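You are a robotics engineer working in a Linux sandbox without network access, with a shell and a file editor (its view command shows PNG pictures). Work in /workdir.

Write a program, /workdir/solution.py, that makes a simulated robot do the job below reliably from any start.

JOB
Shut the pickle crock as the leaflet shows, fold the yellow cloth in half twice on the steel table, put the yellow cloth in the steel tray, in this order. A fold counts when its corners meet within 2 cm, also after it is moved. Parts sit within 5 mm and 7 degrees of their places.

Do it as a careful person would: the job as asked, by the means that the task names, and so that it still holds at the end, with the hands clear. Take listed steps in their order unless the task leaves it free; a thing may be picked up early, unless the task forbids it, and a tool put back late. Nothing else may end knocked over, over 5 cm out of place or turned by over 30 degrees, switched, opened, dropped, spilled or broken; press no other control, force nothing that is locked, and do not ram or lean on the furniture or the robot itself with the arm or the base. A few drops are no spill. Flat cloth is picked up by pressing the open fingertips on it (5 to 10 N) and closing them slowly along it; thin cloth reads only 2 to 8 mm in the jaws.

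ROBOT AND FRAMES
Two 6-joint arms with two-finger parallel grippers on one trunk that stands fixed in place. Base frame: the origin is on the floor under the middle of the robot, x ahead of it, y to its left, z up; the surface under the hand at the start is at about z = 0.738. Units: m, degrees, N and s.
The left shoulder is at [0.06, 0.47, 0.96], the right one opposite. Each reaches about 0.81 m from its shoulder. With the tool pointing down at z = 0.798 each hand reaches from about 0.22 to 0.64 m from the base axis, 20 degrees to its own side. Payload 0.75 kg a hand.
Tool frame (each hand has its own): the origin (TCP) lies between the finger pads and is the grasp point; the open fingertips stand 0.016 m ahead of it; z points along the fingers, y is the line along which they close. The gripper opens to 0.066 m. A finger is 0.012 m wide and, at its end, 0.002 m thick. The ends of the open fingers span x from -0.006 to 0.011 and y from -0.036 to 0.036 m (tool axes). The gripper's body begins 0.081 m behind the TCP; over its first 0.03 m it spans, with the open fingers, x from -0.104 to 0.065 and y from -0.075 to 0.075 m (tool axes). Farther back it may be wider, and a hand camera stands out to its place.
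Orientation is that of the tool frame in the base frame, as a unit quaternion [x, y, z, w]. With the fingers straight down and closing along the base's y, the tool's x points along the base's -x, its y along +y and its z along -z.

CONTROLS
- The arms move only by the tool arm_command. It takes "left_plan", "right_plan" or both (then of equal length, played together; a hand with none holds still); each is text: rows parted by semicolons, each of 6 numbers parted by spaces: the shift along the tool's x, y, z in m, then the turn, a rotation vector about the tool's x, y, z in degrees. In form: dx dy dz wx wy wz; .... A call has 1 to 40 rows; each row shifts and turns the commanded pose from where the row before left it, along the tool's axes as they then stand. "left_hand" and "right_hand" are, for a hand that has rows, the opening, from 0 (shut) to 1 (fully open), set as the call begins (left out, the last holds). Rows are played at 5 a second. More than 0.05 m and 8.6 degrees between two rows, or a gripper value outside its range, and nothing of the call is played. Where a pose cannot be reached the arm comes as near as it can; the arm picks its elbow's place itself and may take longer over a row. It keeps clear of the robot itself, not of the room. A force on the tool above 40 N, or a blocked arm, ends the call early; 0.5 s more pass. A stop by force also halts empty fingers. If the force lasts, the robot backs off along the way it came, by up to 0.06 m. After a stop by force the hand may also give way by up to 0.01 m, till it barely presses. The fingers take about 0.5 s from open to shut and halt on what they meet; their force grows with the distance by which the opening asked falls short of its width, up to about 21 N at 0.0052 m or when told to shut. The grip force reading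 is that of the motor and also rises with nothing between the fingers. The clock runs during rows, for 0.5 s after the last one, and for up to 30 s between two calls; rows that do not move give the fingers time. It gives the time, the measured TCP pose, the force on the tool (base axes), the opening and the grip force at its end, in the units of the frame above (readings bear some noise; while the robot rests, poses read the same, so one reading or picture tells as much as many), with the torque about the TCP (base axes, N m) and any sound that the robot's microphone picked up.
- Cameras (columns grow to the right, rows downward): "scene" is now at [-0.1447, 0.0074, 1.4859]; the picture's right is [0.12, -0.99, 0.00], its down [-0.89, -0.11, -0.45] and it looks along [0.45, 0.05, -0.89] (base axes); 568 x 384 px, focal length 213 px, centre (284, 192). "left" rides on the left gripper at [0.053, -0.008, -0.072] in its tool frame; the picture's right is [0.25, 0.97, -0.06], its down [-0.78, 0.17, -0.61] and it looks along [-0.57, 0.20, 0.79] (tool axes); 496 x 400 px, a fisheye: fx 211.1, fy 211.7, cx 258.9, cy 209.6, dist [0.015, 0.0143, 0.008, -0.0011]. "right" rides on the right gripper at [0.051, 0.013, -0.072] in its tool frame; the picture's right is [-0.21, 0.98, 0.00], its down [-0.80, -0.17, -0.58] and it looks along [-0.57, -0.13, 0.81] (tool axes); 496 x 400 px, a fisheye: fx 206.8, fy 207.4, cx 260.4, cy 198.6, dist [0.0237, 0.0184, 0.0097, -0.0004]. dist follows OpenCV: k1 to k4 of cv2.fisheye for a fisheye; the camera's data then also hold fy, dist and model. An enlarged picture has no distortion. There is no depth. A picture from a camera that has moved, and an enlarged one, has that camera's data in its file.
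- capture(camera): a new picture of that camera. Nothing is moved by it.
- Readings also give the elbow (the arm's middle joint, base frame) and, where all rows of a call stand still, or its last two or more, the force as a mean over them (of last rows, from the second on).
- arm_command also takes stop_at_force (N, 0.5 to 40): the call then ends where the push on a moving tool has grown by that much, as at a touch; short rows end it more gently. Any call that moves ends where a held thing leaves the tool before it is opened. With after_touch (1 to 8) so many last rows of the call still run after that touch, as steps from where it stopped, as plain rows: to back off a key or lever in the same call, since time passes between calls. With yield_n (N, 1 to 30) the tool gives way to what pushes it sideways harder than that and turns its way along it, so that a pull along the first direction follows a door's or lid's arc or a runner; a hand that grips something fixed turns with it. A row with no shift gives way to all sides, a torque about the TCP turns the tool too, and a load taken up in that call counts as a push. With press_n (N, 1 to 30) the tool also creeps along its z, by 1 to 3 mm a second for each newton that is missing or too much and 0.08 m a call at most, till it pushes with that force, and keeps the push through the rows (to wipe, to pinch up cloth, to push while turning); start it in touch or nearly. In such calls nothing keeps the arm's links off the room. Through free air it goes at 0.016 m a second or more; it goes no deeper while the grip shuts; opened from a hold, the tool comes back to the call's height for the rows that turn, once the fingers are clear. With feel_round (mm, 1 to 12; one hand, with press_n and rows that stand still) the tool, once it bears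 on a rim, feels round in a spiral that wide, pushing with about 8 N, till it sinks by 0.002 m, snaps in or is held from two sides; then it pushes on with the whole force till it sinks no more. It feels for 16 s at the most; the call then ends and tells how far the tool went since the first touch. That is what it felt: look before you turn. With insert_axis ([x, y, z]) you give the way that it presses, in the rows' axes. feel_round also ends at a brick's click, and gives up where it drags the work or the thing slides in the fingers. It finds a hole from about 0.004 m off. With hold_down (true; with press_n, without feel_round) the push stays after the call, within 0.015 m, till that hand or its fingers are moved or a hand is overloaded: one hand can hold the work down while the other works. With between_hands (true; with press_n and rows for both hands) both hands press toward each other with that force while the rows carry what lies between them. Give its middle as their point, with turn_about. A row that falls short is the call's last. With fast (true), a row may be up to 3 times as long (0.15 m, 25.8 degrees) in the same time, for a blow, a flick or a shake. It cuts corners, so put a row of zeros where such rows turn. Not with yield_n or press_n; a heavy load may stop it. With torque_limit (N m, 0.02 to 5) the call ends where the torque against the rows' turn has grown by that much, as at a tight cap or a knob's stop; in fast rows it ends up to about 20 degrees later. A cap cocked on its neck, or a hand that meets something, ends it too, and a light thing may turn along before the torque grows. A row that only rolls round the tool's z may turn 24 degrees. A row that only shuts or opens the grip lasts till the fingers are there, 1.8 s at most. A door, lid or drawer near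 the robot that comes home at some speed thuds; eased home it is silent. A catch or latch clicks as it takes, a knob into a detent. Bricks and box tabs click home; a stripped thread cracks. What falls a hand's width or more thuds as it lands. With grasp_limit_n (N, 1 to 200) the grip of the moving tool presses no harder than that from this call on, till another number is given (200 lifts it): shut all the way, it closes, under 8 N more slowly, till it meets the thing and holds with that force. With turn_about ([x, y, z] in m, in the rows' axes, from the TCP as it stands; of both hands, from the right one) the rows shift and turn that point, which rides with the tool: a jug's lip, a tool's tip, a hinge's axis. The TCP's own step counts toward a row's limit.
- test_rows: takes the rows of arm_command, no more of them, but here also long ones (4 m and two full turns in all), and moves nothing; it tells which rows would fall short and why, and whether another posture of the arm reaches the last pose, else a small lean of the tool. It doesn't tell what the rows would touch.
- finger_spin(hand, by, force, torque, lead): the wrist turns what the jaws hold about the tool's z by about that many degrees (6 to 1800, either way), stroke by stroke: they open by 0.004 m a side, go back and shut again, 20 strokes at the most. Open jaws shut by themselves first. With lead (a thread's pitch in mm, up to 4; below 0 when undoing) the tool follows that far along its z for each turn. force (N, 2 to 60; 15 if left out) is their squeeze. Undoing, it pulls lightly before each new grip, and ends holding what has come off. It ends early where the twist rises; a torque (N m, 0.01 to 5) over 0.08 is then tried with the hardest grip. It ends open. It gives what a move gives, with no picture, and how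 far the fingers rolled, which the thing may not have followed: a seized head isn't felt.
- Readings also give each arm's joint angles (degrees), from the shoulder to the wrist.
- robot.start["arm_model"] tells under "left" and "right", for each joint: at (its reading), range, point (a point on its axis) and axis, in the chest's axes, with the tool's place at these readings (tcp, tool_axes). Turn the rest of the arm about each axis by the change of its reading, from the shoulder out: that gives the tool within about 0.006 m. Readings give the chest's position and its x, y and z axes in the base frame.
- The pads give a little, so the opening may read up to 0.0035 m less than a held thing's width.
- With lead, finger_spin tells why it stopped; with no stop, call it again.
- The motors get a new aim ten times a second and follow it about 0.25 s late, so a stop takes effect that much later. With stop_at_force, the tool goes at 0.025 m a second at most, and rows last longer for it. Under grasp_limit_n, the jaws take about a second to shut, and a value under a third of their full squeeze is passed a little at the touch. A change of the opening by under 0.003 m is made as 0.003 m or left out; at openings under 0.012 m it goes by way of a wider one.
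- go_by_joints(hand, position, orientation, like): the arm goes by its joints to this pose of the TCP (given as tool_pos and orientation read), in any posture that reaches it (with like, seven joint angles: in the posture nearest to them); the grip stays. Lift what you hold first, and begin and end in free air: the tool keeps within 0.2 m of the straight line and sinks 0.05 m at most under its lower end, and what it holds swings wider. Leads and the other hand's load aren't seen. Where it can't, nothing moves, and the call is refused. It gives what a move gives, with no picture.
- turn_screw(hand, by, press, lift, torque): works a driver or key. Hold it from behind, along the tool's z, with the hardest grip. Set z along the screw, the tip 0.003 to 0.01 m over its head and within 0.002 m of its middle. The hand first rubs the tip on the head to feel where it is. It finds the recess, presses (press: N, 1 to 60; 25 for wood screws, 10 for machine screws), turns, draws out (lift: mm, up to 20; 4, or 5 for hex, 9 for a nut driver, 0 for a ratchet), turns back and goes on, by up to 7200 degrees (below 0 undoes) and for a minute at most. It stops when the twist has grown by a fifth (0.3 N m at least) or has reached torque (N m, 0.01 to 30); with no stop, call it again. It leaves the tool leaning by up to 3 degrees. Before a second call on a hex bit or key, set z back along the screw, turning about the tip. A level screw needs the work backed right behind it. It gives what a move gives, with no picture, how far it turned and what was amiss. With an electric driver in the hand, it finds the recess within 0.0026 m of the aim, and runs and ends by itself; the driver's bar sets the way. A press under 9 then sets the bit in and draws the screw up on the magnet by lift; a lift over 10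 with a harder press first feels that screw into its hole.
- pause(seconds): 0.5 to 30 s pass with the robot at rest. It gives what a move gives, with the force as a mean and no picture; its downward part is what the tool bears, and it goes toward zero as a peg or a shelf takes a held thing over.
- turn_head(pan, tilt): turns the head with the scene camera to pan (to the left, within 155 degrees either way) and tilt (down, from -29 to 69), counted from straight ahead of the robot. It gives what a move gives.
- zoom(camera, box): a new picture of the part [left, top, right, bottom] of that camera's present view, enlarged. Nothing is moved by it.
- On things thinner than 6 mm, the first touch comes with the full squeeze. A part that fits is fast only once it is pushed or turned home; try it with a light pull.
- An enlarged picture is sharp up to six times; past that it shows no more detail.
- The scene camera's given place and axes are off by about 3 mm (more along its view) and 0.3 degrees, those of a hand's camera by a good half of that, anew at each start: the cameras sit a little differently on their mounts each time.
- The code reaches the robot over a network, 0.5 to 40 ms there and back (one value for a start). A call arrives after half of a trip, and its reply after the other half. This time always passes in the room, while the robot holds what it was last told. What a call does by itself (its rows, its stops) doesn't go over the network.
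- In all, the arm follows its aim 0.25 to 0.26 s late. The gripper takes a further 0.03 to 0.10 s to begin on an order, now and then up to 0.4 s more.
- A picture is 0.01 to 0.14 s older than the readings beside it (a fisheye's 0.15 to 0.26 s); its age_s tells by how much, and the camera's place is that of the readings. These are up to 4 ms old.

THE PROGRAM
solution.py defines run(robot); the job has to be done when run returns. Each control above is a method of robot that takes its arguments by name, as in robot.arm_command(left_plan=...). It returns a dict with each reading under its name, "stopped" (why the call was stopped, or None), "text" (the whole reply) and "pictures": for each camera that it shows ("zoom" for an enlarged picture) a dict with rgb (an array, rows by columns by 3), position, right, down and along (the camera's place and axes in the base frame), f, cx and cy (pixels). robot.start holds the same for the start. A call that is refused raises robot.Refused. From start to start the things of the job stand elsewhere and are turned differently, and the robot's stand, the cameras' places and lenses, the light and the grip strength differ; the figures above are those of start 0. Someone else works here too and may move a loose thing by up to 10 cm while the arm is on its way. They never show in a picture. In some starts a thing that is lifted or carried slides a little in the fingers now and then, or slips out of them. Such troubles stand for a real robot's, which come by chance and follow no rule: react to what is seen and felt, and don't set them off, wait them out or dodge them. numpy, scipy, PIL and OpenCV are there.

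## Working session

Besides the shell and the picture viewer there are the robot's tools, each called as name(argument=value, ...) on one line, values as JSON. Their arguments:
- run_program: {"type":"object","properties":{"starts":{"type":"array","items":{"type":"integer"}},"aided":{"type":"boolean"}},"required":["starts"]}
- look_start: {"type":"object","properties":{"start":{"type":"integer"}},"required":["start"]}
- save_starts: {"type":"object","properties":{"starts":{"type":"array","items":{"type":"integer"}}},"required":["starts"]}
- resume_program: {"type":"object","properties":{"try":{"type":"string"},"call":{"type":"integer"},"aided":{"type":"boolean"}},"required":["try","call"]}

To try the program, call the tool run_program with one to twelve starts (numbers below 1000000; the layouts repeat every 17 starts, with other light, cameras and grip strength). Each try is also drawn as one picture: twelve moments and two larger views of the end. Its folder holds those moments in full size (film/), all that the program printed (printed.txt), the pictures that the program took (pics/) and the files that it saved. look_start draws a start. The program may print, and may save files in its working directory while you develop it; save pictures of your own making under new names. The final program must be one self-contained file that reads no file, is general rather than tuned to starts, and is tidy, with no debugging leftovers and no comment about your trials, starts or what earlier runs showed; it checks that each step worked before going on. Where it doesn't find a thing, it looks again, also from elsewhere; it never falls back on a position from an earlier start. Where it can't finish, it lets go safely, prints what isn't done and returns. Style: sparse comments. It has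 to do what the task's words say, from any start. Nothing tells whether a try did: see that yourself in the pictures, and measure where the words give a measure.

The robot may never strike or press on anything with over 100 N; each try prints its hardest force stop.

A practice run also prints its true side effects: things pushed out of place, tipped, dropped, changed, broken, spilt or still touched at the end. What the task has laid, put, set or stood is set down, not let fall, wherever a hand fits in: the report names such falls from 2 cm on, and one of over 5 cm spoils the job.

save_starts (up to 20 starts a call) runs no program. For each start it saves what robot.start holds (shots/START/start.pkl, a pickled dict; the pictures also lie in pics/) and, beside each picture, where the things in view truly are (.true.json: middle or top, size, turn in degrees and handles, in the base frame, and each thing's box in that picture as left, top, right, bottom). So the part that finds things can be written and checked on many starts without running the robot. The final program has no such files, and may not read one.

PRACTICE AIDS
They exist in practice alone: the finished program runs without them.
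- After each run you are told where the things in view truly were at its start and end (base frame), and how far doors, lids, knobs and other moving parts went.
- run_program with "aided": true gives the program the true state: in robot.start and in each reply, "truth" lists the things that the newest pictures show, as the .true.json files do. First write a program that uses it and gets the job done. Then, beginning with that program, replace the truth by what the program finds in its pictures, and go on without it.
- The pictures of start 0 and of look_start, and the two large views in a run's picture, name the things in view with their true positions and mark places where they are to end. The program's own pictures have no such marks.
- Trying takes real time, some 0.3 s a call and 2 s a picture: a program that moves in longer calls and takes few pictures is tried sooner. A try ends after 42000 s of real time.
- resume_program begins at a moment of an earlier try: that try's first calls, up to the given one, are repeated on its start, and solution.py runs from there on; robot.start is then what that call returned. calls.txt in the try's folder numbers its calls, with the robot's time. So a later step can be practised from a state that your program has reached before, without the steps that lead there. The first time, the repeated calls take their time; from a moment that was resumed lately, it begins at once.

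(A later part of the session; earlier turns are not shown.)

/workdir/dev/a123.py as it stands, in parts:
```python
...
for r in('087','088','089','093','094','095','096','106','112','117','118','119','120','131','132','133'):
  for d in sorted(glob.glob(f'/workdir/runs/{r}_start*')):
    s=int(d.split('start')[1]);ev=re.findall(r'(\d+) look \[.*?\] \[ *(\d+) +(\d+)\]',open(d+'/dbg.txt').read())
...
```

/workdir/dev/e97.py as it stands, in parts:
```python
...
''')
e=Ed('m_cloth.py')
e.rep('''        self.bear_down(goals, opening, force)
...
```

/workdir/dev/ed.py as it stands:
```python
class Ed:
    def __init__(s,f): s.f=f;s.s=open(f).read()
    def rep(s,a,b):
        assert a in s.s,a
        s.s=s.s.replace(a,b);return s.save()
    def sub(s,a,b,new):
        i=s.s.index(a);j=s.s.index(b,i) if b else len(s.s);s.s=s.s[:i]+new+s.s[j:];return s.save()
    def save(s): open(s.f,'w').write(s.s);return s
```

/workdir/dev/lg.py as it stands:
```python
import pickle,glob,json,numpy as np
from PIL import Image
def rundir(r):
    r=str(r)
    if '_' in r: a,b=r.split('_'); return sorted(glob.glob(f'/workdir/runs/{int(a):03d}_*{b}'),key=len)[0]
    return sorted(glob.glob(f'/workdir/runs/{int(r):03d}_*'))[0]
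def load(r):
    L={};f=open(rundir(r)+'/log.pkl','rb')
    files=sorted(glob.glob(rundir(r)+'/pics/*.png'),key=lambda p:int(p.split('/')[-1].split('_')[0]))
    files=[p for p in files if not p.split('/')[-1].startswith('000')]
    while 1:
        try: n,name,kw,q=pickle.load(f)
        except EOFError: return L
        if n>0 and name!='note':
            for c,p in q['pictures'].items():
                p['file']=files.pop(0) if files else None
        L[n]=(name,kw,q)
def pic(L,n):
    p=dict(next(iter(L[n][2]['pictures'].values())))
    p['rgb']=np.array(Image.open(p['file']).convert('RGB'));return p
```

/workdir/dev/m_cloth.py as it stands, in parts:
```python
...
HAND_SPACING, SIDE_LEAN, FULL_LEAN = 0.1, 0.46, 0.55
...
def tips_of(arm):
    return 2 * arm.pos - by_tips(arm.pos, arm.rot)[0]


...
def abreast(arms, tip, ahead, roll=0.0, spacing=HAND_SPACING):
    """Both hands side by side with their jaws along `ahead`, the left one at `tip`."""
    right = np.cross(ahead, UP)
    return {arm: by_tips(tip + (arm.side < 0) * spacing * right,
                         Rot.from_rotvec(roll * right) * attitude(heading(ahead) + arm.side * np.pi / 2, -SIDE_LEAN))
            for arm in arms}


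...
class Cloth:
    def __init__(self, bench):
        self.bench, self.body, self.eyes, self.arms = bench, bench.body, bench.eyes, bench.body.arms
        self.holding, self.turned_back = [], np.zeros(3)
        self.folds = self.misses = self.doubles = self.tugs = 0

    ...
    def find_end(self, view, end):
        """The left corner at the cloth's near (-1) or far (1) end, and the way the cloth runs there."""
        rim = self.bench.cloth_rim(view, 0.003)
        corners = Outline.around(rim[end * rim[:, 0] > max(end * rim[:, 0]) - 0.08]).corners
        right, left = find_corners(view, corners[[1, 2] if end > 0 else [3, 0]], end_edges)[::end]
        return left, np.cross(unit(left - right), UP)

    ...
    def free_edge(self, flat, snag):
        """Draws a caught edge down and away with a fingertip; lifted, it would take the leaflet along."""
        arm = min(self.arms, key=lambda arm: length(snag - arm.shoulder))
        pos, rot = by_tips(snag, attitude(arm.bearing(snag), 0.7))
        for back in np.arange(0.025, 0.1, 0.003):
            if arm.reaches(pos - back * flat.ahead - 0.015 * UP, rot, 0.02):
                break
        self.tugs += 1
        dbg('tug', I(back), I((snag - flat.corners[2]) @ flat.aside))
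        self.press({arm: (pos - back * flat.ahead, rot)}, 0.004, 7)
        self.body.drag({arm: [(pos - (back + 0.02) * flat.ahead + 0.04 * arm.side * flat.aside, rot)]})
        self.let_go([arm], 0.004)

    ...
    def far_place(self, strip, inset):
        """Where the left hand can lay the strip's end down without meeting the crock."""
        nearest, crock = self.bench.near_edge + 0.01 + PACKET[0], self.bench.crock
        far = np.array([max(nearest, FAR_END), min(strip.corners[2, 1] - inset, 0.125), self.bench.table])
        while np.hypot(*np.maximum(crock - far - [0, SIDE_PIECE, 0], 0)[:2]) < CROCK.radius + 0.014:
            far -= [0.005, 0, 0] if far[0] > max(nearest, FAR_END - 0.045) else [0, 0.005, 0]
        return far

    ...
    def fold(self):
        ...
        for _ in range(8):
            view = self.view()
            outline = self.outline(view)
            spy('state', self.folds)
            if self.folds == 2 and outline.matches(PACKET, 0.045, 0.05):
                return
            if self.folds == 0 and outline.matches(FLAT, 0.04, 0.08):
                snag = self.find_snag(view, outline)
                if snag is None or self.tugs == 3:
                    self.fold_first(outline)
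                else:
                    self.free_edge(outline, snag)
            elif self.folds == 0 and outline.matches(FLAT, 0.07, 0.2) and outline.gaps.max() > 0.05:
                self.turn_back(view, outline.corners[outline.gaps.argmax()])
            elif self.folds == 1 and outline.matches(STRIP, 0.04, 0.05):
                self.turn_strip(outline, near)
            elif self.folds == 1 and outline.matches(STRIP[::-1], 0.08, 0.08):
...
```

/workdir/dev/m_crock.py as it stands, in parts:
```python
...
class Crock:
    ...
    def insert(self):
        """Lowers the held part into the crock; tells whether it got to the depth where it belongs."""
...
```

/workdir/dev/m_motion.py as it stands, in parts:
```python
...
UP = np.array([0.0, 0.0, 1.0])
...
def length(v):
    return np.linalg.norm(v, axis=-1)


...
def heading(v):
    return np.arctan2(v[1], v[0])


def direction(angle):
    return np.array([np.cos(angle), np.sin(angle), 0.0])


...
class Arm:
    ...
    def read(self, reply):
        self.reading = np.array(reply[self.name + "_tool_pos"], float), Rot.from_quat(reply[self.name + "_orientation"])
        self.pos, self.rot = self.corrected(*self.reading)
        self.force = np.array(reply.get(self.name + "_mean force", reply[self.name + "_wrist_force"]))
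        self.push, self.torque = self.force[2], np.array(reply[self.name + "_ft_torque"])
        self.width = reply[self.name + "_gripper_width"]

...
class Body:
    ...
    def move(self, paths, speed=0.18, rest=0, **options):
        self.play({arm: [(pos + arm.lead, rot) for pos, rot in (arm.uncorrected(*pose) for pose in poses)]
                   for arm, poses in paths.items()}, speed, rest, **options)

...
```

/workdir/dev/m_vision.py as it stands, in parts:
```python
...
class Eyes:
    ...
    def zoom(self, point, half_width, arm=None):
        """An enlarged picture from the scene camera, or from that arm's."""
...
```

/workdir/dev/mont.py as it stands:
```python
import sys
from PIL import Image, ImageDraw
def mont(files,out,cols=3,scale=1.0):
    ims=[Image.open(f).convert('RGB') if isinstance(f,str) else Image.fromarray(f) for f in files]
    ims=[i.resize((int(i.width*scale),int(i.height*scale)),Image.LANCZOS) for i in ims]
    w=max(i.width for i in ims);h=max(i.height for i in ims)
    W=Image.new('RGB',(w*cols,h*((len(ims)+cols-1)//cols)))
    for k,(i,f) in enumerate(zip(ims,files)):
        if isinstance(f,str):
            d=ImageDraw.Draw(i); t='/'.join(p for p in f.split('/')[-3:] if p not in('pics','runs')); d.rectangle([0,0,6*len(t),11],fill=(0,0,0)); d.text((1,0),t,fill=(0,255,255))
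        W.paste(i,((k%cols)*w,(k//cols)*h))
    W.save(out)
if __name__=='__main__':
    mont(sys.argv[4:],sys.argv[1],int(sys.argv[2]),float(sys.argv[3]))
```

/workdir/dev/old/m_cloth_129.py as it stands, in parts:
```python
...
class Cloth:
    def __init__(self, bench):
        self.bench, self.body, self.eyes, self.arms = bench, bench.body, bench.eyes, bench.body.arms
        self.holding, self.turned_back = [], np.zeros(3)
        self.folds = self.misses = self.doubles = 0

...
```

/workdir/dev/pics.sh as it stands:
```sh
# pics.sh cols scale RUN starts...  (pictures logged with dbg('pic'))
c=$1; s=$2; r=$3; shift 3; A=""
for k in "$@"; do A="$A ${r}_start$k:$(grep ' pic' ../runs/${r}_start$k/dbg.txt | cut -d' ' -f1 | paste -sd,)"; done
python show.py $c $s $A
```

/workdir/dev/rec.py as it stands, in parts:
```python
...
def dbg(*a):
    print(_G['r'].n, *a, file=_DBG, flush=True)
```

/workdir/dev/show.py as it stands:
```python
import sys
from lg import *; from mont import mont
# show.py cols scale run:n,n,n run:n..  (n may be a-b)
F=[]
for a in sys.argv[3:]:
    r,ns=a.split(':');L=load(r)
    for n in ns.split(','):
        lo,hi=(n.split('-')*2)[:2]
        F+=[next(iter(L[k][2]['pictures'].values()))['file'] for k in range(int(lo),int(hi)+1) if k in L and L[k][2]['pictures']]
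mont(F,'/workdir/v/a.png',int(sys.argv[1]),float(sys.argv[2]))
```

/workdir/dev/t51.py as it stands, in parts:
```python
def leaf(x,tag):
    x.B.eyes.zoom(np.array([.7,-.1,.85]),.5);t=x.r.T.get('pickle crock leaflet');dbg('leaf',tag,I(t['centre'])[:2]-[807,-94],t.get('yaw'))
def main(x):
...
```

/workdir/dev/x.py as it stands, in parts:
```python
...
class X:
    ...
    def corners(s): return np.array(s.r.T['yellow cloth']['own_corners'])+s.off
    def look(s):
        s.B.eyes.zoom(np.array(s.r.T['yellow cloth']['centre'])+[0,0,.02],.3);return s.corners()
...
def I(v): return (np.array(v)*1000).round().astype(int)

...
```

run_program(starts=[6,23,40,57,108,210], aided=true)

```text
start 6: the program ran to its end; ended at 106 s after 75 calls; force stops 0; side effects: none; picture: runs/134_start6/film.png
truly, at the start (base frame, m): wooden disc middle [0.354, 0.387, 0.771], turned -78.0 degrees; stone ring middle [0.524, 0.215, 0.76], turned -93.0 degrees; stone ring middle [0.597, 0.224, 0.76], turned -164.0 degrees; crock lid middle [0.369, 0.231, 0.772], turned -84.0 degrees; yellow cloth middle [0.543, -0.055, 0.744], its own corners [[0.38, 0.129, 0.744], [0.412, -0.267, 0.748], [0.709, -0.239, 0.744], [0.676, 0.15, 0.744]], 100% lying open; steel table top [0.655, -0.031, 0.743], turned -84.0 degrees; cloth tray top [0.577, -0.367, 0.747], turned -89.0 degrees; crock work board middle [0.468, 0.287, 0.747], turned -84.0 degrees; pickle crock middle [0.566, 0.339, 0.801], turned -84.0 degrees
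truly, at the end (base frame, m): wooden disc middle [0.354, 0.387, 0.771], turned -78.0 degrees; stone ring middle [0.524, 0.215, 0.76], turned -93.0 degrees; stone ring middle [0.597, 0.224, 0.76], turned -164.0 degrees; crock lid middle [0.369, 0.231, 0.772], turned -84.0 degrees; yellow cloth middle [0.441, -0.034, 0.745], its own corners [[0.38, 0.165, 0.746], [0.371, -0.232, 0.748], [0.373, -0.232, 0.744], [0.382, 0.166, 0.744]], 50% lying open; steel table top [0.655, -0.031, 0.743], turned -84.0 degrees; cloth tray top [0.577, -0.367, 0.747], turned -89.0 degrees; pickle crock middle [0.566, 0.339, 0.801], turned -84.0 degrees; crock work board middle [0.468, 0.287, 0.747], turned -84.0 degrees; steel tray middle [0.577, -0.367, 0.754], turned -89.0 degrees

start 23: the program ran to its end; ended at 121 s after 79 calls; force stops 0; side effects: none; picture: runs/134_start23/film.png
truly, at the start (base frame, m): wooden disc middle [0.354, 0.387, 0.771], turned -78.0 degrees; stone ring middle [0.524, 0.215, 0.76], turned -93.0 degrees; stone ring middle [0.597, 0.224, 0.76], turned -164.0 degrees; crock lid middle [0.369, 0.231, 0.772], turned -84.0 degrees; yellow cloth middle [0.543, -0.055, 0.744], its own corners [[0.38, 0.129, 0.744], [0.412, -0.267, 0.748], [0.709, -0.239, 0.744], [0.676, 0.15, 0.744]], 100% lying open; steel table top [0.655, -0.031, 0.743], turned -84.0 degrees; cloth tray top [0.577, -0.367, 0.747], turned -89.0 degrees; crock work board middle [0.468, 0.287, 0.747], turned -84.0 degrees
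truly, at the end (base frame, m): wooden disc middle [0.354, 0.387, 0.771], turned -78.0 degrees; stone ring middle [0.524, 0.215, 0.76], turned -93.0 degrees; stone ring middle [0.597, 0.224, 0.76], turned -164.0 degrees; crock lid middle [0.369, 0.231, 0.772], turned -84.0 degrees; yellow cloth middle [0.446, -0.035, 0.747], its own corners [[0.378, 0.162, 0.745], [0.367, -0.234, 0.751], [0.375, -0.231, 0.744], [0.391, 0.165, 0.744]], 51% lying open; steel table top [0.655, -0.031, 0.743], turned -84.0 degrees; cloth tray top [0.577, -0.367, 0.747], turned -89.0 degrees; pickle crock middle [0.566, 0.339, 0.801], turned -84.0 degrees; steel tray middle [0.577, -0.367, 0.754], turned -89.0 degrees; crock work board middle [0.468, 0.287, 0.747], turned -84.0 degrees

start 40: the program ran to its end; ended at 129 s after 88 calls; force stops 0; side effects: none; picture: runs/134_start40/film.png
truly, at the start (base frame, m): wooden disc middle [0.354, 0.387, 0.771], turned -78.0 degrees; stone ring middle [0.524, 0.215, 0.76], turned -93.0 degrees; stone ring middle [0.597, 0.224, 0.76], turned -164.0 degrees; crock lid middle [0.369, 0.231, 0.772], turned -84.0 degrees; yellow cloth middle [0.543, -0.055, 0.744], its own corners [[0.38, 0.129, 0.744], [0.412, -0.267, 0.748], [0.709, -0.239, 0.744], [0.676, 0.15, 0.744]], 100% lying open; steel table top [0.655, -0.031, 0.743], turned -84.0 degrees; cloth tray top [0.577, -0.367, 0.747], turned -89.0 degrees; crock work board middle [0.468, 0.287, 0.747], turned -84.0 degrees; pickle crock middle [0.566, 0.339, 0.801], turned -84.0 degrees
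truly, at the end (base frame, m): wooden disc middle [0.354, 0.387, 0.771], turned -78.0 degrees; stone ring middle [0.524, 0.215, 0.76], turned -93.0 degrees; stone ring middle [0.597, 0.224, 0.76], turned -164.0 degrees; crock lid middle [0.369, 0.231, 0.772], turned -84.0 degrees; yellow cloth middle [0.451, -0.039, 0.746], its own corners [[0.379, 0.157, 0.745], [0.382, -0.24, 0.751], [0.384, -0.239, 0.744], [0.384, 0.158, 0.744]], 51% lying open; steel table top [0.655, -0.031, 0.743], turned -84.0 degrees; cloth tray top [0.577, -0.367, 0.747], turned -89.0 degrees; pickle crock middle [0.566, 0.339, 0.801], turned -84.0 degrees; crock work board middle [0.468, 0.287, 0.747], turned -84.0 degrees; steel tray middle [0.577, -0.367, 0.754], turned -89.0 degrees

start 57: the program ran to its end; ended at 105 s after 75 calls; force stops 0; side effects: none; picture: runs/134_start57/film.png
truly, at the start (base frame, m): wooden disc middle [0.354, 0.387, 0.771], turned -78.0 degrees; stone ring middle [0.524, 0.215, 0.76], turned -93.0 degrees; stone ring middle [0.597, 0.225, 0.76], turned -164.0 degrees; crock lid middle [0.369, 0.231, 0.772], turned -84.0 degrees; yellow cloth middle [0.543, -0.055, 0.744], its own corners [[0.38, 0.129, 0.744], [0.412, -0.267, 0.748], [0.709, -0.238, 0.744], [0.676, 0.15, 0.744]], 100% lying open; steel table top [0.655, -0.031, 0.743], turned -84.0 degrees; cloth tray top [0.577, -0.367, 0.747], turned -89.0 degrees; pickle crock middle [0.566, 0.339, 0.801], turned -84.0 degrees; crock work board middle [0.468, 0.288, 0.747], turned -84.0 degrees; steel tray middle [0.577, -0.367, 0.754], turned -89.0 degrees
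truly, at the end (base frame, m): wooden disc middle [0.354, 0.387, 0.771], turned -78.0 degrees; stone ring middle [0.524, 0.215, 0.76], turned -93.0 degrees; stone ring middle [0.597, 0.225, 0.76], turned -164.0 degrees; crock lid middle [0.369, 0.231, 0.772], turned -84.0 degrees; yellow cloth middle [0.442, -0.031, 0.745], its own corners [[0.377, 0.167, 0.746], [0.372, -0.231, 0.748], [0.376, -0.231, 0.744], [0.379, 0.167, 0.744]], 51% lying open; steel table top [0.655, -0.031, 0.743], turned -84.0 degrees; cloth tray top [0.577, -0.367, 0.747], turned -89.0 degrees; pickle crock middle [0.566, 0.339, 0.801], turned -84.0 degrees; crock work board middle [0.468, 0.288, 0.747], turned -84.0 degrees; steel tray middle [0.577, -0.367, 0.754], turned -89.0 degrees

start 108: the program ran to its end; ended at 105 s after 75 calls; force stops 0; side effects: none; picture: runs/134_start108/film.png
truly, at the start (base frame, m): wooden disc middle [0.354, 0.387, 0.771], turned -78.0 degrees; stone ring middle [0.524, 0.215, 0.76], turned -93.0 degrees; stone ring middle [0.597, 0.224, 0.76], turned -164.0 degrees; crock lid middle [0.369, 0.231, 0.772], turned -84.0 degrees; yellow cloth middle [0.543, -0.055, 0.744], its own corners [[0.38, 0.129, 0.744], [0.412, -0.267, 0.748], [0.709, -0.239, 0.744], [0.676, 0.15, 0.744]], 100% lying open; steel table top [0.655, -0.031, 0.743], turned -84.0 degrees; cloth tray top [0.577, -0.367, 0.747], turned -89.0 degrees; crock work board middle [0.468, 0.287, 0.747], turned -84.0 degrees; pickle crock middle [0.566, 0.339, 0.801], turned -84.0 degrees
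truly, at the end (base frame, m): wooden disc middle [0.354, 0.387, 0.771], turned -78.0 degrees; stone ring middle [0.524, 0.215, 0.76], turned -93.0 degrees; stone ring middle [0.597, 0.224, 0.76], turned -164.0 degrees; crock lid middle [0.369, 0.231, 0.772], turned -84.0 degrees; yellow cloth middle [0.445, -0.028, 0.746], its own corners [[0.378, 0.17, 0.745], [0.371, -0.227, 0.751], [0.377, -0.227, 0.744], [0.383, 0.17, 0.744]], 51% lying open; steel table top [0.655, -0.031, 0.743], turned -84.0 degrees; cloth tray top [0.577, -0.367, 0.747], turned -89.0 degrees; pickle crock middle [0.566, 0.339, 0.801], turned -84.0 degrees; crock work board middle [0.468, 0.287, 0.747], turned -84.0 degrees; steel tray middle [0.577, -0.367, 0.754], turned -89.0 degrees

start 210: the program ran to its end; ended at 115 s after 79 calls; force stops 0; side effects: none; picture: runs/134_start210/film.png
truly, at the start (base frame, m): wooden disc middle [0.354, 0.387, 0.771], turned -78.0 degrees; stone ring middle [0.524, 0.215, 0.76], turned -93.0 degrees; stone ring middle [0.597, 0.224, 0.76], turned -164.0 degrees; crock lid middle [0.369, 0.231, 0.772], turned -84.0 degrees; yellow cloth middle [0.543, -0.055, 0.744], its own corners [[0.38, 0.129, 0.744], [0.412, -0.267, 0.748], [0.709, -0.239, 0.744], [0.676, 0.15, 0.744]], 100% lying open; steel table top [0.655, -0.031, 0.743], turned -84.0 degrees; cloth tray top [0.577, -0.367, 0.747], turned -89.0 degrees; crock work board middle [0.468, 0.287, 0.747], turned -84.0 degrees; pickle crock middle [0.566, 0.339, 0.801], turned -84.0 degrees
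truly, at the end (base frame, m): wooden disc middle [0.354, 0.387, 0.771], turned -78.0 degrees; stone ring middle [0.524, 0.215, 0.76], turned -93.0 degrees; stone ring middle [0.597, 0.224, 0.76], turned -164.0 degrees; crock lid middle [0.369, 0.231, 0.772], turned -84.0 degrees; yellow cloth middle [0.443, -0.035, 0.745], its own corners [[0.378, 0.162, 0.746], [0.373, -0.234, 0.748], [0.377, -0.233, 0.744], [0.381, 0.16, 0.744]], 51% lying open; steel table top [0.655, -0.031, 0.743], turned -84.0 degrees; cloth tray top [0.577, -0.367, 0.747], turned -89.0 degrees; pickle crock middle [0.566, 0.339, 0.801], turned -84.0 degrees; crock work board middle [0.468, 0.287, 0.747], turned -84.0 degrees; steel tray middle [0.577, -0.367, 0.754], turned -89.0 degrees
```

```bash
cd /workdir/dev; for s in 6 23 40 57 108 210; do echo $s $(grep "leaf\|<\|tug" ../runs/134_start$s/dbg.txt | cut -d' ' -f3- | cut -c1-60); done; sh pics.sh 6 0.5 134 6 23 40 57 108 210
```

```text
6 43 -63 True [-1 0] -79.0 end [-1 0] -79.0 [2 1] [ -7 -397] [ -9 -397] [3 5 1 1] 0.5 max 398 398
23 43 -62 False [-5 0] -78.0 end [-5 0] -78.0 [13 3] [ -3 -393] [ -11 -396] [2 8 1 1] 0.51 max 400 400
40 40 -63 False [-5 0] -78.0 end [-5 0] -78.0 [5 1] [ 5 -396] [ 3 -397] [2 8 1 1] 0.51 max 398 398
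57 46 -63 False [-1 0] -79.0 end [-1 0] -79.0 [2 0] [ -1 -398] [ -5 -398] [3 5 1 1] 0.51 max 398 398
108 46 -63 False [-7 1] -78.0 end [-7 1] -78.0 [5 0] [ -1 -397] [ -7 -397] [2 8 1 1] 0.51 max 397 397
210 37 -60 True [-6 0] -78.0 end [-6 0] -78.0 [ 3 -2] [ -1 -395] [ -5 -396] [3 5 1 1] 0.51 max 396 396
```

View /workdir/v/a.png

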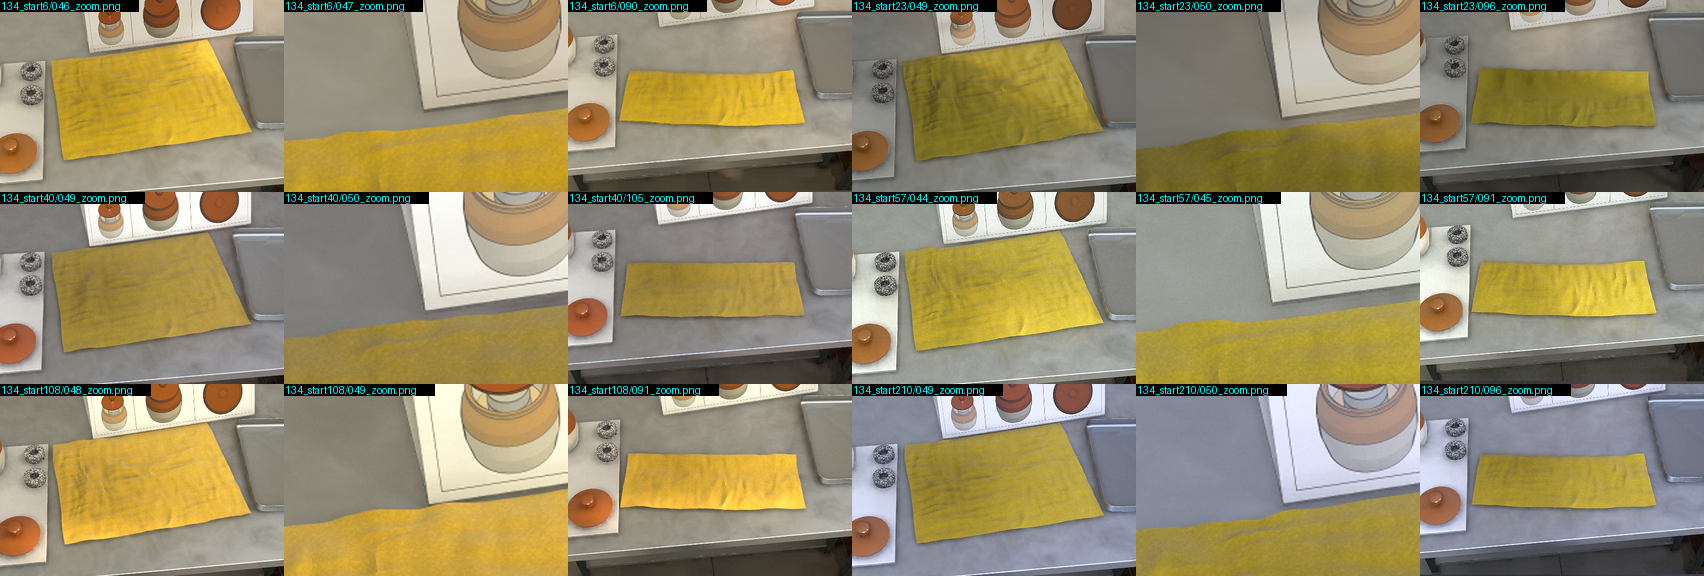

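```bash
cd /workdir/dev; python - <<'E'
from ed import Ed
e=Ed('m_cloth.py')
e.rep("if snag is None or self.tugs == 3:","if snag is None or any(length(snag - earlier) > 0.08 for earlier in self.snags):")
e.rep("        self.tugs += 1\n","        self.snags.append(snag)\n")
e.rep("self.doubles = self.tugs = 0","self.doubles = 0")
e.rep("self.holding, self.turned_back = [], np.zeros(3)","self.holding, self.snags, self.turned_back = [], [], np.zeros(3)")
E
cat > a124.py <<'E'
# leaflet displacement, and its foot against the table's near edge
from lg import *;import sys
R={}
for r in sys.argv[1:]:
  for d in sorted(glob.glob(f'/workdir/runs/{r}_start*')):
    s=int(d.split('start')[1]);L=load(d[14:])
    T=[t for n in L for t in L[n][2].get('truth') or [] if t['name']=='pickle crock leaflet']
    tb=[t for n in L for t in L[n][2].get('truth') or [] if t['name']=='crock work board'][0]
    if T:
        a=np.radians(T[0]['yaw']+90);c=np.array(T[0]['centre'][:2]);u=np.array([np.cos(a),np.sin(a)]);w=np.array([-u[1],u[0]])
        b=tb['centre'];y=np.radians(tb['yaw']+90);ne=max(b[0]+(b[1]-q)*np.tan(y) for q in(-.06,.1))-.202
        R.setdefault(s%17,[((c-.0965*u+.21*w)*1000).round(),T[0]['yaw']+90,round(ne*1000)]).append(f"{np.linalg.norm(np.subtract(T[-1]['centre'],T[0]['centre']))*1000:.0f}")
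for k in sorted(R): print('L',k,'left foot',R[k][0],'yaw',R[k][1],'edge',R[k][2],'room',R[k][0][0]-max(R[k][2]+42,276)-397,'moved',*R[k][3:])
E
python a124.py 095 096 106 112 117 118 119 120
```

```text
L 0 left foot [702. 168.] yaw -5.0 edge 227 room 29.0 moved 0 0 0 0 0 0
L 1 left foot [729. 292.] yaw -12.0 edge 244 room 46.0 moved 0 0 0 0 0 0 0 0
L 2 left foot [601.  79.] yaw 2.0 edge 221 room -72.0 moved 0 0 0 0 0 0 0 0
L 3 left foot [710. 265.] yaw 12.0 edge 290 room -19.0 moved 0 0 0 0 0 0
L 4 left foot [742. 257.] yaw 10.0 edge 310 room -7.0 moved 0 0 0 0 0 0 0
L 5 left foot [612.  83.] yaw 7.0 edge 248 room -75.0 moved 0 0 0 0 0
L 6 left foot [672.  94.] yaw 11.0 edge 302 room -69.0 moved 87 86 85 78 86
L 7 left foot [669. 124.] yaw 20.0 edge 284 room -54.0 moved 0 0 0 0
L 8 left foot [655. 137.] yaw 13.0 edge 281 room -65.0 moved 0 0 0
L 9 left foot [683. 123.] yaw -5.0 edge 235 room 9.0 moved 0 0 0 0 0
L 10 left foot [684. 385.] yaw 5.0 edge 266 room -21.0 moved 0 0 0 0 0
L 11 left foot [744. 132.] yaw -14.0 edge 261 room 44.0 moved 0 0 0 0 0
L 12 left foot [713. 204.] yaw -1.0 edge 261 room 13.0 moved 0 0 0 0 0
L 13 left foot [694. 260.] yaw -3.0 edge 204 room 21.0 moved 0 0 0 0 0
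L 14 left foot [625. 134.] yaw 6.0 edge 208 room -48.0 moved 0 0 0 0 0
L 15 left foot [618. 169.] yaw 5.0 edge 216 room -55.0 moved 0 0 0 0 0 0
L 16 left foot [791. 207.] yaw -10.0 edge 317 room 35.0 moved 0 0 0 0 0 0
```

```bash
cd /workdir/dev; cat > a125.py <<'E'
# far end heading before and after the draw, with the grip's state
from lg import *;import re
np.set_printoptions(precision=0,suppress=True,linewidth=200)
vec=lambda s:[np.array(v.split(),float) for v in re.findall(r'\[(.*?)\]',s)]
A=[]
for r in('089','095','096','106','112','117','118','119','120'):
  for d in sorted(glob.glob(f'/workdir/runs/{r}_start*')):
    s=int(d.split('start')[1]);t=open(d+'/dbg.txt').read()
    li=re.findall(r'(\d+) lifted sp (\d+) (.*)',t);co=re.findall(r'(\d+) corners',t);f=re.findall(r'FOLD2.*max \d+ (\d+)',t)
    if not li or not f or int(co[-1])<int(li[-1][0]): continue
    L=load(d[14:]);C=lambda n:np.array([q for q in L[int(n)][2]['truth'] if q['name']=='yellow cloth'][0]['own_corners'])*1000
    a,b=C(li[-1][0]),C(co[-1]);ov=re.findall(r'over (-?\d+) T',t)
    k=vec(li[-1][2])
    A.append((s%17,d[14:],int(ov[-1])/.6 if ov else 99,*(b[0]-a[0])[:2],a[0,2]-b[0,2],(b[0]-b[1])[1],(a[0]-a[1])[1],*(a[3]-a[0])[:2],*(b[3]-b[0])[:2],*k[0],*k[1],*k[2],int(f[0])))
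pickle.dump(A,open('/tmp/draw.pkl','wb'))
for l in range(17): print('L',l,'draw %.0f'%np.mean([a[3] for a in A if a[0]==l]),*[f'{a[2]:.0f}({a[-1]})' for a in A if a[0]==l])
X=np.array([a[2:] for a in A if abs(a[2])<40]);print(len(X))
for n,c in zip('hd dx dy dz offB offA c3x c3y c3x2 c3y2 c2x c2y c2z c1x c1y c1z wl wr res'.split(),np.corrcoef(X.T)[0]): print(n,round(c,2),end='; ')
E
python a125.py
```

```text
L 0 draw -143 0(15) 2(17) 5(13) 5(14) 0(19) 5(19)
L 1 draw -155 2(14) 0(23) 5(22) 2(16) 3(37) 10(17) 5(18)
L 2 draw -101 3(16) 3(18) 10(18) 0(16) 13(30) 3(21) 18(41)
L 3 draw -201 5(24) 5(12) 7(12) 0(16) 0(24) 3(11) 3(13)
L 4 draw -227 3(17) 3(13) 13(37) 3(21) 3(19) 5(24) 2(23) 5(18)
L 5 draw -110 -2(21) 10(32) 3(12) 8(21) 5(26) 2(15)
L 6 draw -201 3(18) 18(27) 17(31) 7(16) 7(18)
L 7 draw -167 2(20) 5(12) 2(9) 5(22) 3(22)
L 8 draw -148 5(12) 5(17) 5(14) 10(23)
L 9 draw -131 3(12) 7(19) 3(13) -2(29) 15(47) 7(14)
L 10 draw -169 2(20) 5(12) -5(17) 2(18) 0(16) 5(23)
L 11 draw -174 0(10) 0(12) 8(29) 3(9) 3(23) 2(13)
L 12 draw -165 8(16) 3(27) 2(14) 8(20) 5(27) 0(16)
L 13 draw -145 7(19) 2(13) 2(14) 2(31) 3(32) 3(17)
L 14 draw -120 3(13) 2(14) -3(12) 8(24) 2(10) 5(16)
L 15 draw -118 0(15) 0(12) 5(18) 2(21) 5(24) 2(20)
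L 16 draw -222 3(15) 7(17) 5(9) 0(16) 7(23) 2(16)
103
hd 1.0; dx -0.16; dy 0.45; dz 0.4; offB 0.71; offA 0.23; c3x 0.12; c3y -0.36; c3x2 0.31; c3y2 -0.32; c2x 0.06; c2y -0.23; c2z 0.03; c1x -0.02; c1y 0.01; c1z -0.05; wl 0.08; wr -0.03; res 0.52; 
```

```bash
cd /workdir/dev; python - <<'E'
import pickle,re
for a in pickle.load(open('/tmp/draw.pkl','rb')):
    if 8<=a[2]<40:
        t=open(f'/workdir/runs/{a[1]}/dbg.txt').read()
        print('L',a[0],a[1],round(a[2]),'dz',round(a[5]),'offA',round(a[7]),'offB',round(a[6]),'c3',[round(v) for v in a[8:12]],'c2c1',[round(v) for v in a[12:18]],'res',a[-1],re.findall(r'(\d+) lifted',t),re.findall(r'(\d+) corners',t)[-1],t.count('jam'))
E
```

```text
L 12 089_start12 8 dz 0 offA -13 offB 19 c3 [5, -6, 6, -6] c2c1 [0, 8, 7, -7, 18, 1] res 16 ['241'] 245 0
L 2 095_start36 10 dz 5 offA 40 offB 26 c3 [-1, -3, 3, -1] c2c1 [-4, 16, -1, -11, 18, 4] res 18 ['193'] 197 0
L 5 096_start22 10 dz 3 offA 7 offB -4 c3 [2, -5, 3, -4] c2c1 [-4, 13, -5, -11, 15, 2] res 32 ['292'] 296 0
L 6 096_start23 18 dz 0 offA 7 offB 44 c3 [-2, -15, 4, -14] c2c1 [-7, 14, -3, -14, 21, 7] res 27 ['307'] 311 0
L 4 106_start21 13 dz 0 offA 6 offB 60 c3 [2, -2, 3, -2] c2c1 [0, 3, 1, 1, 9, 2] res 37 ['118'] 122 1
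L 6 106_start23 17 dz 0 offA 1 offB 48 c3 [-2, -15, 3, -14] c2c1 [-1, 12, -2, -9, 15, 4] res 31 ['113'] 117 0
L 11 112_start113 8 dz 0 offA -12 offB 5 c3 [2, -5, 3, -4] c2c1 [1, 10, -1, -6, 15, 5] res 29 ['263'] 267 0
L 5 112_start124 8 dz 0 offA 3 offB 15 c3 [1, 0, 1, 0] c2c1 [1, 17, 12, -7, 23, 20] res 21 ['247', '360'] 364 7
L 2 117_start121 13 dz 50 offA 8 offB 44 c3 [1, -4, 1, -2] c2c1 [-6, -1, 7, -8, 12, -1] res 30 ['303'] 307 0
L 12 117_start131 8 dz 0 offA -23 offB 24 c3 [1, -7, 3, -6] c2c1 [1, 7, -2, -8, 13, 4] res 20 ['295'] 299 0
L 14 117_start133 8 dz 1 offA 0 offB -4 c3 [0, -8, 2, -7] c2c1 [-3, 7, -1, -6, 13, 4] res 24 ['231'] 235 0
L 8 118_start144 10 dz 1 offA -9 offB 16 c3 [1, -8, 3, -6] c2c1 [-3, 9, -3, -10, 16, 7] res 23 ['114'] 118 0
L 9 118_start145 15 dz 0 offA 53 offB 35 c3 [17, -30, 19, -29] c2c1 [-1, 7, 13, -6, 18, 8] res 47 ['145'] 149 0
L 1 119_start137 10 dz 0 offA 17 offB 57 c3 [1, -3, 1, -2] c2c1 [-1, 17, -3, -1, 0, 21] res 17 ['170'] 174 0
L 2 120_start172 18 dz 50 offA -1 offB 52 c3 [2, -6, 2, -5] c2c1 [-2, 2, -3, -3, 15, 9] res 41 ['314'] 318 0
```

```bash
cd /workdir/dev; python st.py 106 21:117; cat > t52.py <<'E'
def station(x,far,on,side,up,yaw=0,tilt=0,speed=.08):
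    c=x.c;a=direction(np.radians(yaw));mid=far+[on,side-.052,up]
    P=abreast(c.arms,mid+.052*np.cross(UP,a),a,0,HAND_SPACING+.005)
    x.b.move({q:[(p+tilt*(q.side<0)*UP,r)] for q,(p,r) in P.items()},speed,2)
    v=x.B.eyes.zoom(far,.25);dbg('pic');k,out=c.find_end(v,1);C=x.corners()
    dbg('st',I([on,side,up]),yaw,I(tilt),'hd',round(np.degrees(heading(out))),'C0',I(C[0]-far)[:2],'C1',I(C[1]-far))
def begin(x):
    c=x.c;c.folds=1;l=x.b.left;C=x.look()
    class S: corners=np.zeros((4,3))+C[0,1]
    far=c.far_place(S,.024);dbg('st far',I(far),I(tips_of(l)-far),I(C[0]-far));return far
E
cat > t53.py <<'E'
def main(x):
    far=begin(x)
    for s in ((-.2,0,.085),(-.26,0,.12),(-.257,0,.155),(-.255,0,.19),(-.245,0,.19,-20),(-.245,0,.21,-20),(-.245,.05,.21,-20),(-.245,.05,.23,-20)): station(x,far,*s)
E
./mk t52.py t53.py
```

```text
(no output)
```

resume_program(try="106_start21", call=117, aided=true)

```text
start 21: the program ran to its end; ended at 185 s after 17 calls; force stops 0; side effects: drying cloth is still touched; picture: runs/135_start21/film.png
truly, at the start (base frame, m): wooden disc middle [0.449, 0.383, 0.765], turned -85.0 degrees; stone ring middle [0.465, 0.249, 0.753], turned 122.0 degrees; stone ring middle [0.652, 0.248, 0.751], turned 105.0 degrees; crock lid middle [0.379, 0.274, 0.765], turned -85.0 degrees; yellow cloth middle [0.555, -0.011, 0.737], its own corners [[0.394, 0.175, 0.737], [0.422, -0.221, 0.741], [0.719, -0.196, 0.737], [0.687, 0.2, 0.737]], 100% lying open; steel table top [0.664, 0.012, 0.736], turned -85.0 degrees; cloth tray top [0.581, -0.352, 0.74], turned -100.0 degrees; crock work board middle [0.478, 0.33, 0.74], turned -85.0 degrees; pickle crock middle [0.576, 0.382, 0.794], turned -85.0 degrees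; steel tray middle [0.581, -0.352, 0.747], turned -100.0 degrees
truly, at the end (base frame, m): wooden disc middle [0.449, 0.383, 0.765], turned -85.0 degrees; stone ring middle [0.465, 0.249, 0.753], turned 122.0 degrees; stone ring middle [0.652, 0.248, 0.751], turned 105.0 degrees; crock lid middle [0.379, 0.274, 0.765], turned -85.0 degrees; yellow cloth middle [0.35, 0.069, 0.822], its own corners [[0.47, 0.164, 0.738], [0.293, 0.129, 0.946], [0.292, 0.123, 0.944], [0.473, 0.162, 0.737]], 29% lying open; steel table top [0.664, 0.012, 0.736], turned -85.0 degrees; cloth tray top [0.581, -0.352, 0.74], turned -100.0 degrees; crock work board middle [0.478, 0.33, 0.74], turned -85.0 degrees; pickle crock middle [0.576, 0.382, 0.794], turned -85.0 degrees
```

```bash
cd /workdir/dev; grep -v pic ../runs/135_*/dbg.txt; sh pics.sh 4 0.65 135 21
```

```text
4 st far [523 108 741] [-129    9   45] [208  24   2]
6 st [-200    0   85] 0 0 hd 6 C0 [119  49] C1 [-204   10   82]
8 st [-260    0  120] 0 0 hd 8 C0 [31 57] C1 [-263    9  118]
10 st [-257    0  155] 0 0 hd 9 C0 [ 3 59] C1 [-265   11  151]
12 st [-255    0  190] 0 0 hd 10 C0 [-31  63] C1 [-265   10  184]
14 st [-245    0  190] -20 0 hd 11 C0 [-37  64] C1 [-232    8  193]
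16 st [-245    0  210] -20 0 hd 15 C0 [-50  61] C1 [-233    7  203]
17 STOP ['right hand out of reach, approached as far as the arm can: row 2 (row 2: joint 6 at its end (1 is at the shoulder); short by 0.013 m and 1.0 degrees)']
17 send:202 < play:221 < move:224 < station:1566 < main:1575 < run:1544 Setback('a pose is out of reach')
```

View /workdir/v/a.png

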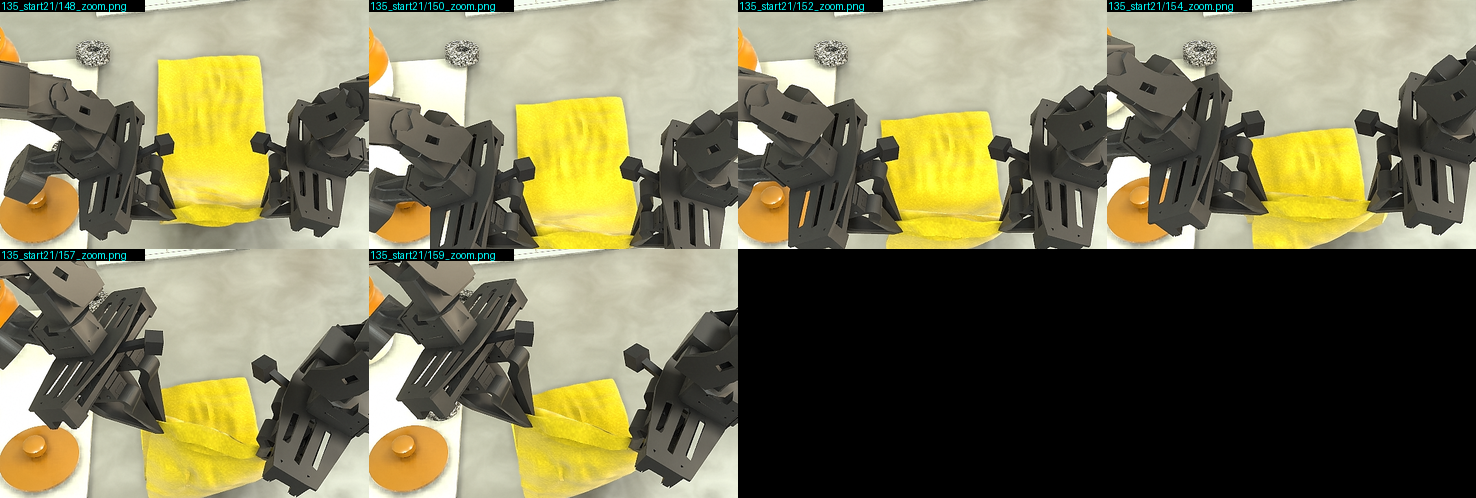

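```bash
cd /workdir/dev; cat > a126.py <<'E'
# free length of the left edge after the draw against where C1 lands
from lg import *;import re
np.set_printoptions(precision=2,suppress=True,linewidth=200)
vec=lambda s:[np.array(v.split(),float) for v in re.findall(r'\[(.*?)\]',s)]
A=[]
for r in('106','112','117','118','119','120'):
  for d in sorted(glob.glob(f'/workdir/runs/{r}_start*')):
    s=int(d.split('start')[1]);t=open(d+'/dbg.txt').read()
    li=re.findall(r'(\d+) lifted sp (\d+) (.*)',t);co=re.findall(r'(\d+) corners',t);f=re.findall(r'FOLD2(.*)max \d+ (\d+)',t);ov=re.findall(r'over (-?\d+) T(.*)',t)
    if not li or not f or not ov: continue
    L=load(d[14:]);C=lambda n:np.array([q for q in L[int(n)][2]['truth'] if q['name']=='yellow cloth'][0]['own_corners'])*1000
    a,b=C(li[-1][0]),C(co[-1]);k=vec(li[-1][2]);T=b[1]-k[1];free=(b[0,0]-T[0])+(T[2]-b[0,2])
    Ta=a[1]-k[1];fa=np.hypot(a[0,0]-Ta[0],Ta[2]-a[0,2]);p=C(co[-2]);
    o=vec(ov[-1][1]);F=vec(f[0][0])
    A.append((d[14:],s%17,int(ov[-1][0])/.6,free,fa,(a[0]-p[0])[0],o[0][0],F[2][0]-o[0][0],F[2][0],F[1][0],F[2][1],t[t.rfind('trim'):0].count('jam')+t.count('jam'),int(f[0][1])))
X=np.array([a[2:] for a in A]);print(np.median(X,0));print(np.corrcoef(X.T)[[0,1,2,3]][:,:8])
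for a in sorted(A,key=lambda a:a[3]):
    if a[2]>=7 or a[3]<np.percentile(X[:,1],12) or a[8]>14: print(a[0],'L%d hd %.0f free %.0f fa %.0f pull %.0f Tx %.0f d %.0f C1x %.0f C2x %.0f C1y %.0f jams %d res %d'%a[1:])
E
python a126.py
```

```text
[  3.33 432.   347.55   0.   -41.    50.     6.    -1.     2.     0.    18.  ]
[[ 1.   -0.63 -0.17 -0.25 -0.01  0.25  0.23  0.05]
 [-0.63  1.    0.33  0.47  0.06 -0.48 -0.41 -0.18]
 [-0.17  0.33  1.    0.06  0.13 -0.06  0.04  0.09]
 [-0.25  0.47  0.06  1.   -0.15 -0.27 -0.37 -0.2 ]]
117_start121 L2 hd 13 free 404 fa 305 pull -4 Tx -49 d 76 C1x 27 C2x 2 C1y 3 jams 0 res 30
118_start145 L9 hd 15 free 407 fa 326 pull -22 Tx -40 d 83 C1x 43 C2x 20 C1y -18 jams 0 res 47
106_start21 L4 hd 13 free 409 fa 346 pull -4 Tx -31 d 68 C1x 37 C2x 11 C1y -2 jams 1 res 37
106_start23 L6 hd 17 free 415 fa 350 pull 0 Tx -43 d 34 C1x -9 C2x -9 C1y 15 jams 0 res 31
120_start172 L2 hd 18 free 415 fa 313 pull -5 Tx -43 d 63 C1x 20 C2x -1 C1y -32 jams 0 res 41
117_start132 L13 hd 2 free 420 fa 351 pull -7 Tx -28 d 52 C1x 24 C2x 19 C1y 11 jams 3 res 31
118_start141 L5 hd 5 free 420 fa 294 pull 0 Tx -52 d 77 C1x 25 C2x 19 C1y -4 jams 5 res 26
119_start137 L1 hd 10 free 421 fa 345 pull -7 Tx -48 d 45 C1x -3 C2x -13 C1y 0 jams 0 res 17
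119_start152 L16 hd 7 free 421 fa 346 pull -11 Tx -58 d 57 C1x -1 C2x -14 C1y 3 jams 0 res 23
118_start143 L7 hd 5 free 422 fa 323 pull 1 Tx -35 d 56 C1x 21 C2x 12 C1y -1 jams 0 res 22
117_start120 L1 hd 3 free 426 fa 338 pull 0 Tx -32 d 48 C1x 16 C2x 9 C1y -33 jams 0 res 37
118_start140 L4 hd 5 free 427 fa 346 pull -6 Tx -33 d 56 C1x 23 C2x 15 C1y 6 jams 0 res 24
118_start144 L8 hd 10 free 429 fa 311 pull 0 Tx -36 d 54 C1x 18 C2x 12 C1y 9 jams 0 res 23
118_start148 L12 hd 5 free 429 fa 349 pull 0 Tx -27 d 54 C1x 27 C2x 23 C1y 5 jams 0 res 27
120_start170 L0 hd 5 free 429 fa 345 pull 0 Tx -43 d 61 C1x 18 C2x 12 C1y 1 jams 0 res 19
112_start113 L11 hd 8 free 430 fa 351 pull -2 Tx -34 d 38 C1x 4 C2x -20 C1y 5 jams 0 res 29
112_start124 L5 hd 8 free 430 fa 287 pull 0 Tx -41 d 36 C1x -5 C2x -17 C1y -1 jams 7 res 21
120_start163 L10 hd 5 free 430 fa 349 pull 0 Tx -47 d 70 C1x 23 C2x 15 C1y 2 jams 0 res 23
112_start123 L4 hd 3 free 434 fa 353 pull 0 Tx -34 d 53 C1x 19 C2x 13 C1y 2 jams 0 res 19
117_start133 L14 hd 8 free 434 fa 325 pull 0 Tx -34 d 57 C1x 23 C2x 13 C1y 4 jams 0 res 24
118_start136 L0 hd 0 free 436 fa 353 pull 3 Tx -38 d 56 C1x 18 C2x 9 C1y 4 jams 0 res 19
118_start147 L11 hd 3 free 436 fa 354 pull 1 Tx -41 d 63 C1x 22 C2x 11 C1y 2 jams 0 res 23
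118_start139 L3 hd 0 free 439 fa 348 pull -3 Tx -33 d 57 C1x 24 C2x 18 C1y 3 jams 0 res 24
117_start131 L12 hd 8 free 443 fa 356 pull 3 Tx -34 d 35 C1x 1 C2x -8 C1y 11 jams 0 res 20
```

```bash
cd /workdir/dev; python - <<'E'
from lg import *;import re,cv2
from mont import mont
F=[]
for r in '117_start121 118_start145 106_start21 120_start172 112_start113 119_start137 129_start208:273 122_start189 120_start164 120_start165 120_start166 120_start167 120_start168 120_start169 120_start171 120_start174'.split():
    if ':' in r: f=f'/workdir/runs/{r[:-4]}/pics/{r[-3:]}_zoom.png'
    elif r[:3]=='122': continue
    else:
        L=load(r);n=int(re.findall(r'(\d+) lifted',open(rundir(r)+'/dbg.txt').read())[-1]);f=next(iter(L[n+1][2]['pictures'].values()))['file']
    im=Image.open(f).crop((150,160,450,300));F.append((r,np.array(im.resize((480,224)))))
print(list(L[n-1][2]['pictures']))
F.insert(7,('',F[0][1]*0))
for r,i in F: cv2.putText(i,r,(3,215),0,.55,(255,0,0),1)
Image.fromarray(np.vstack([np.hstack([i for _,i in F[k:k+4]]) for k in range(0,16,4)])).save('/workdir/v/a.png')
E
```

```text
[]
```

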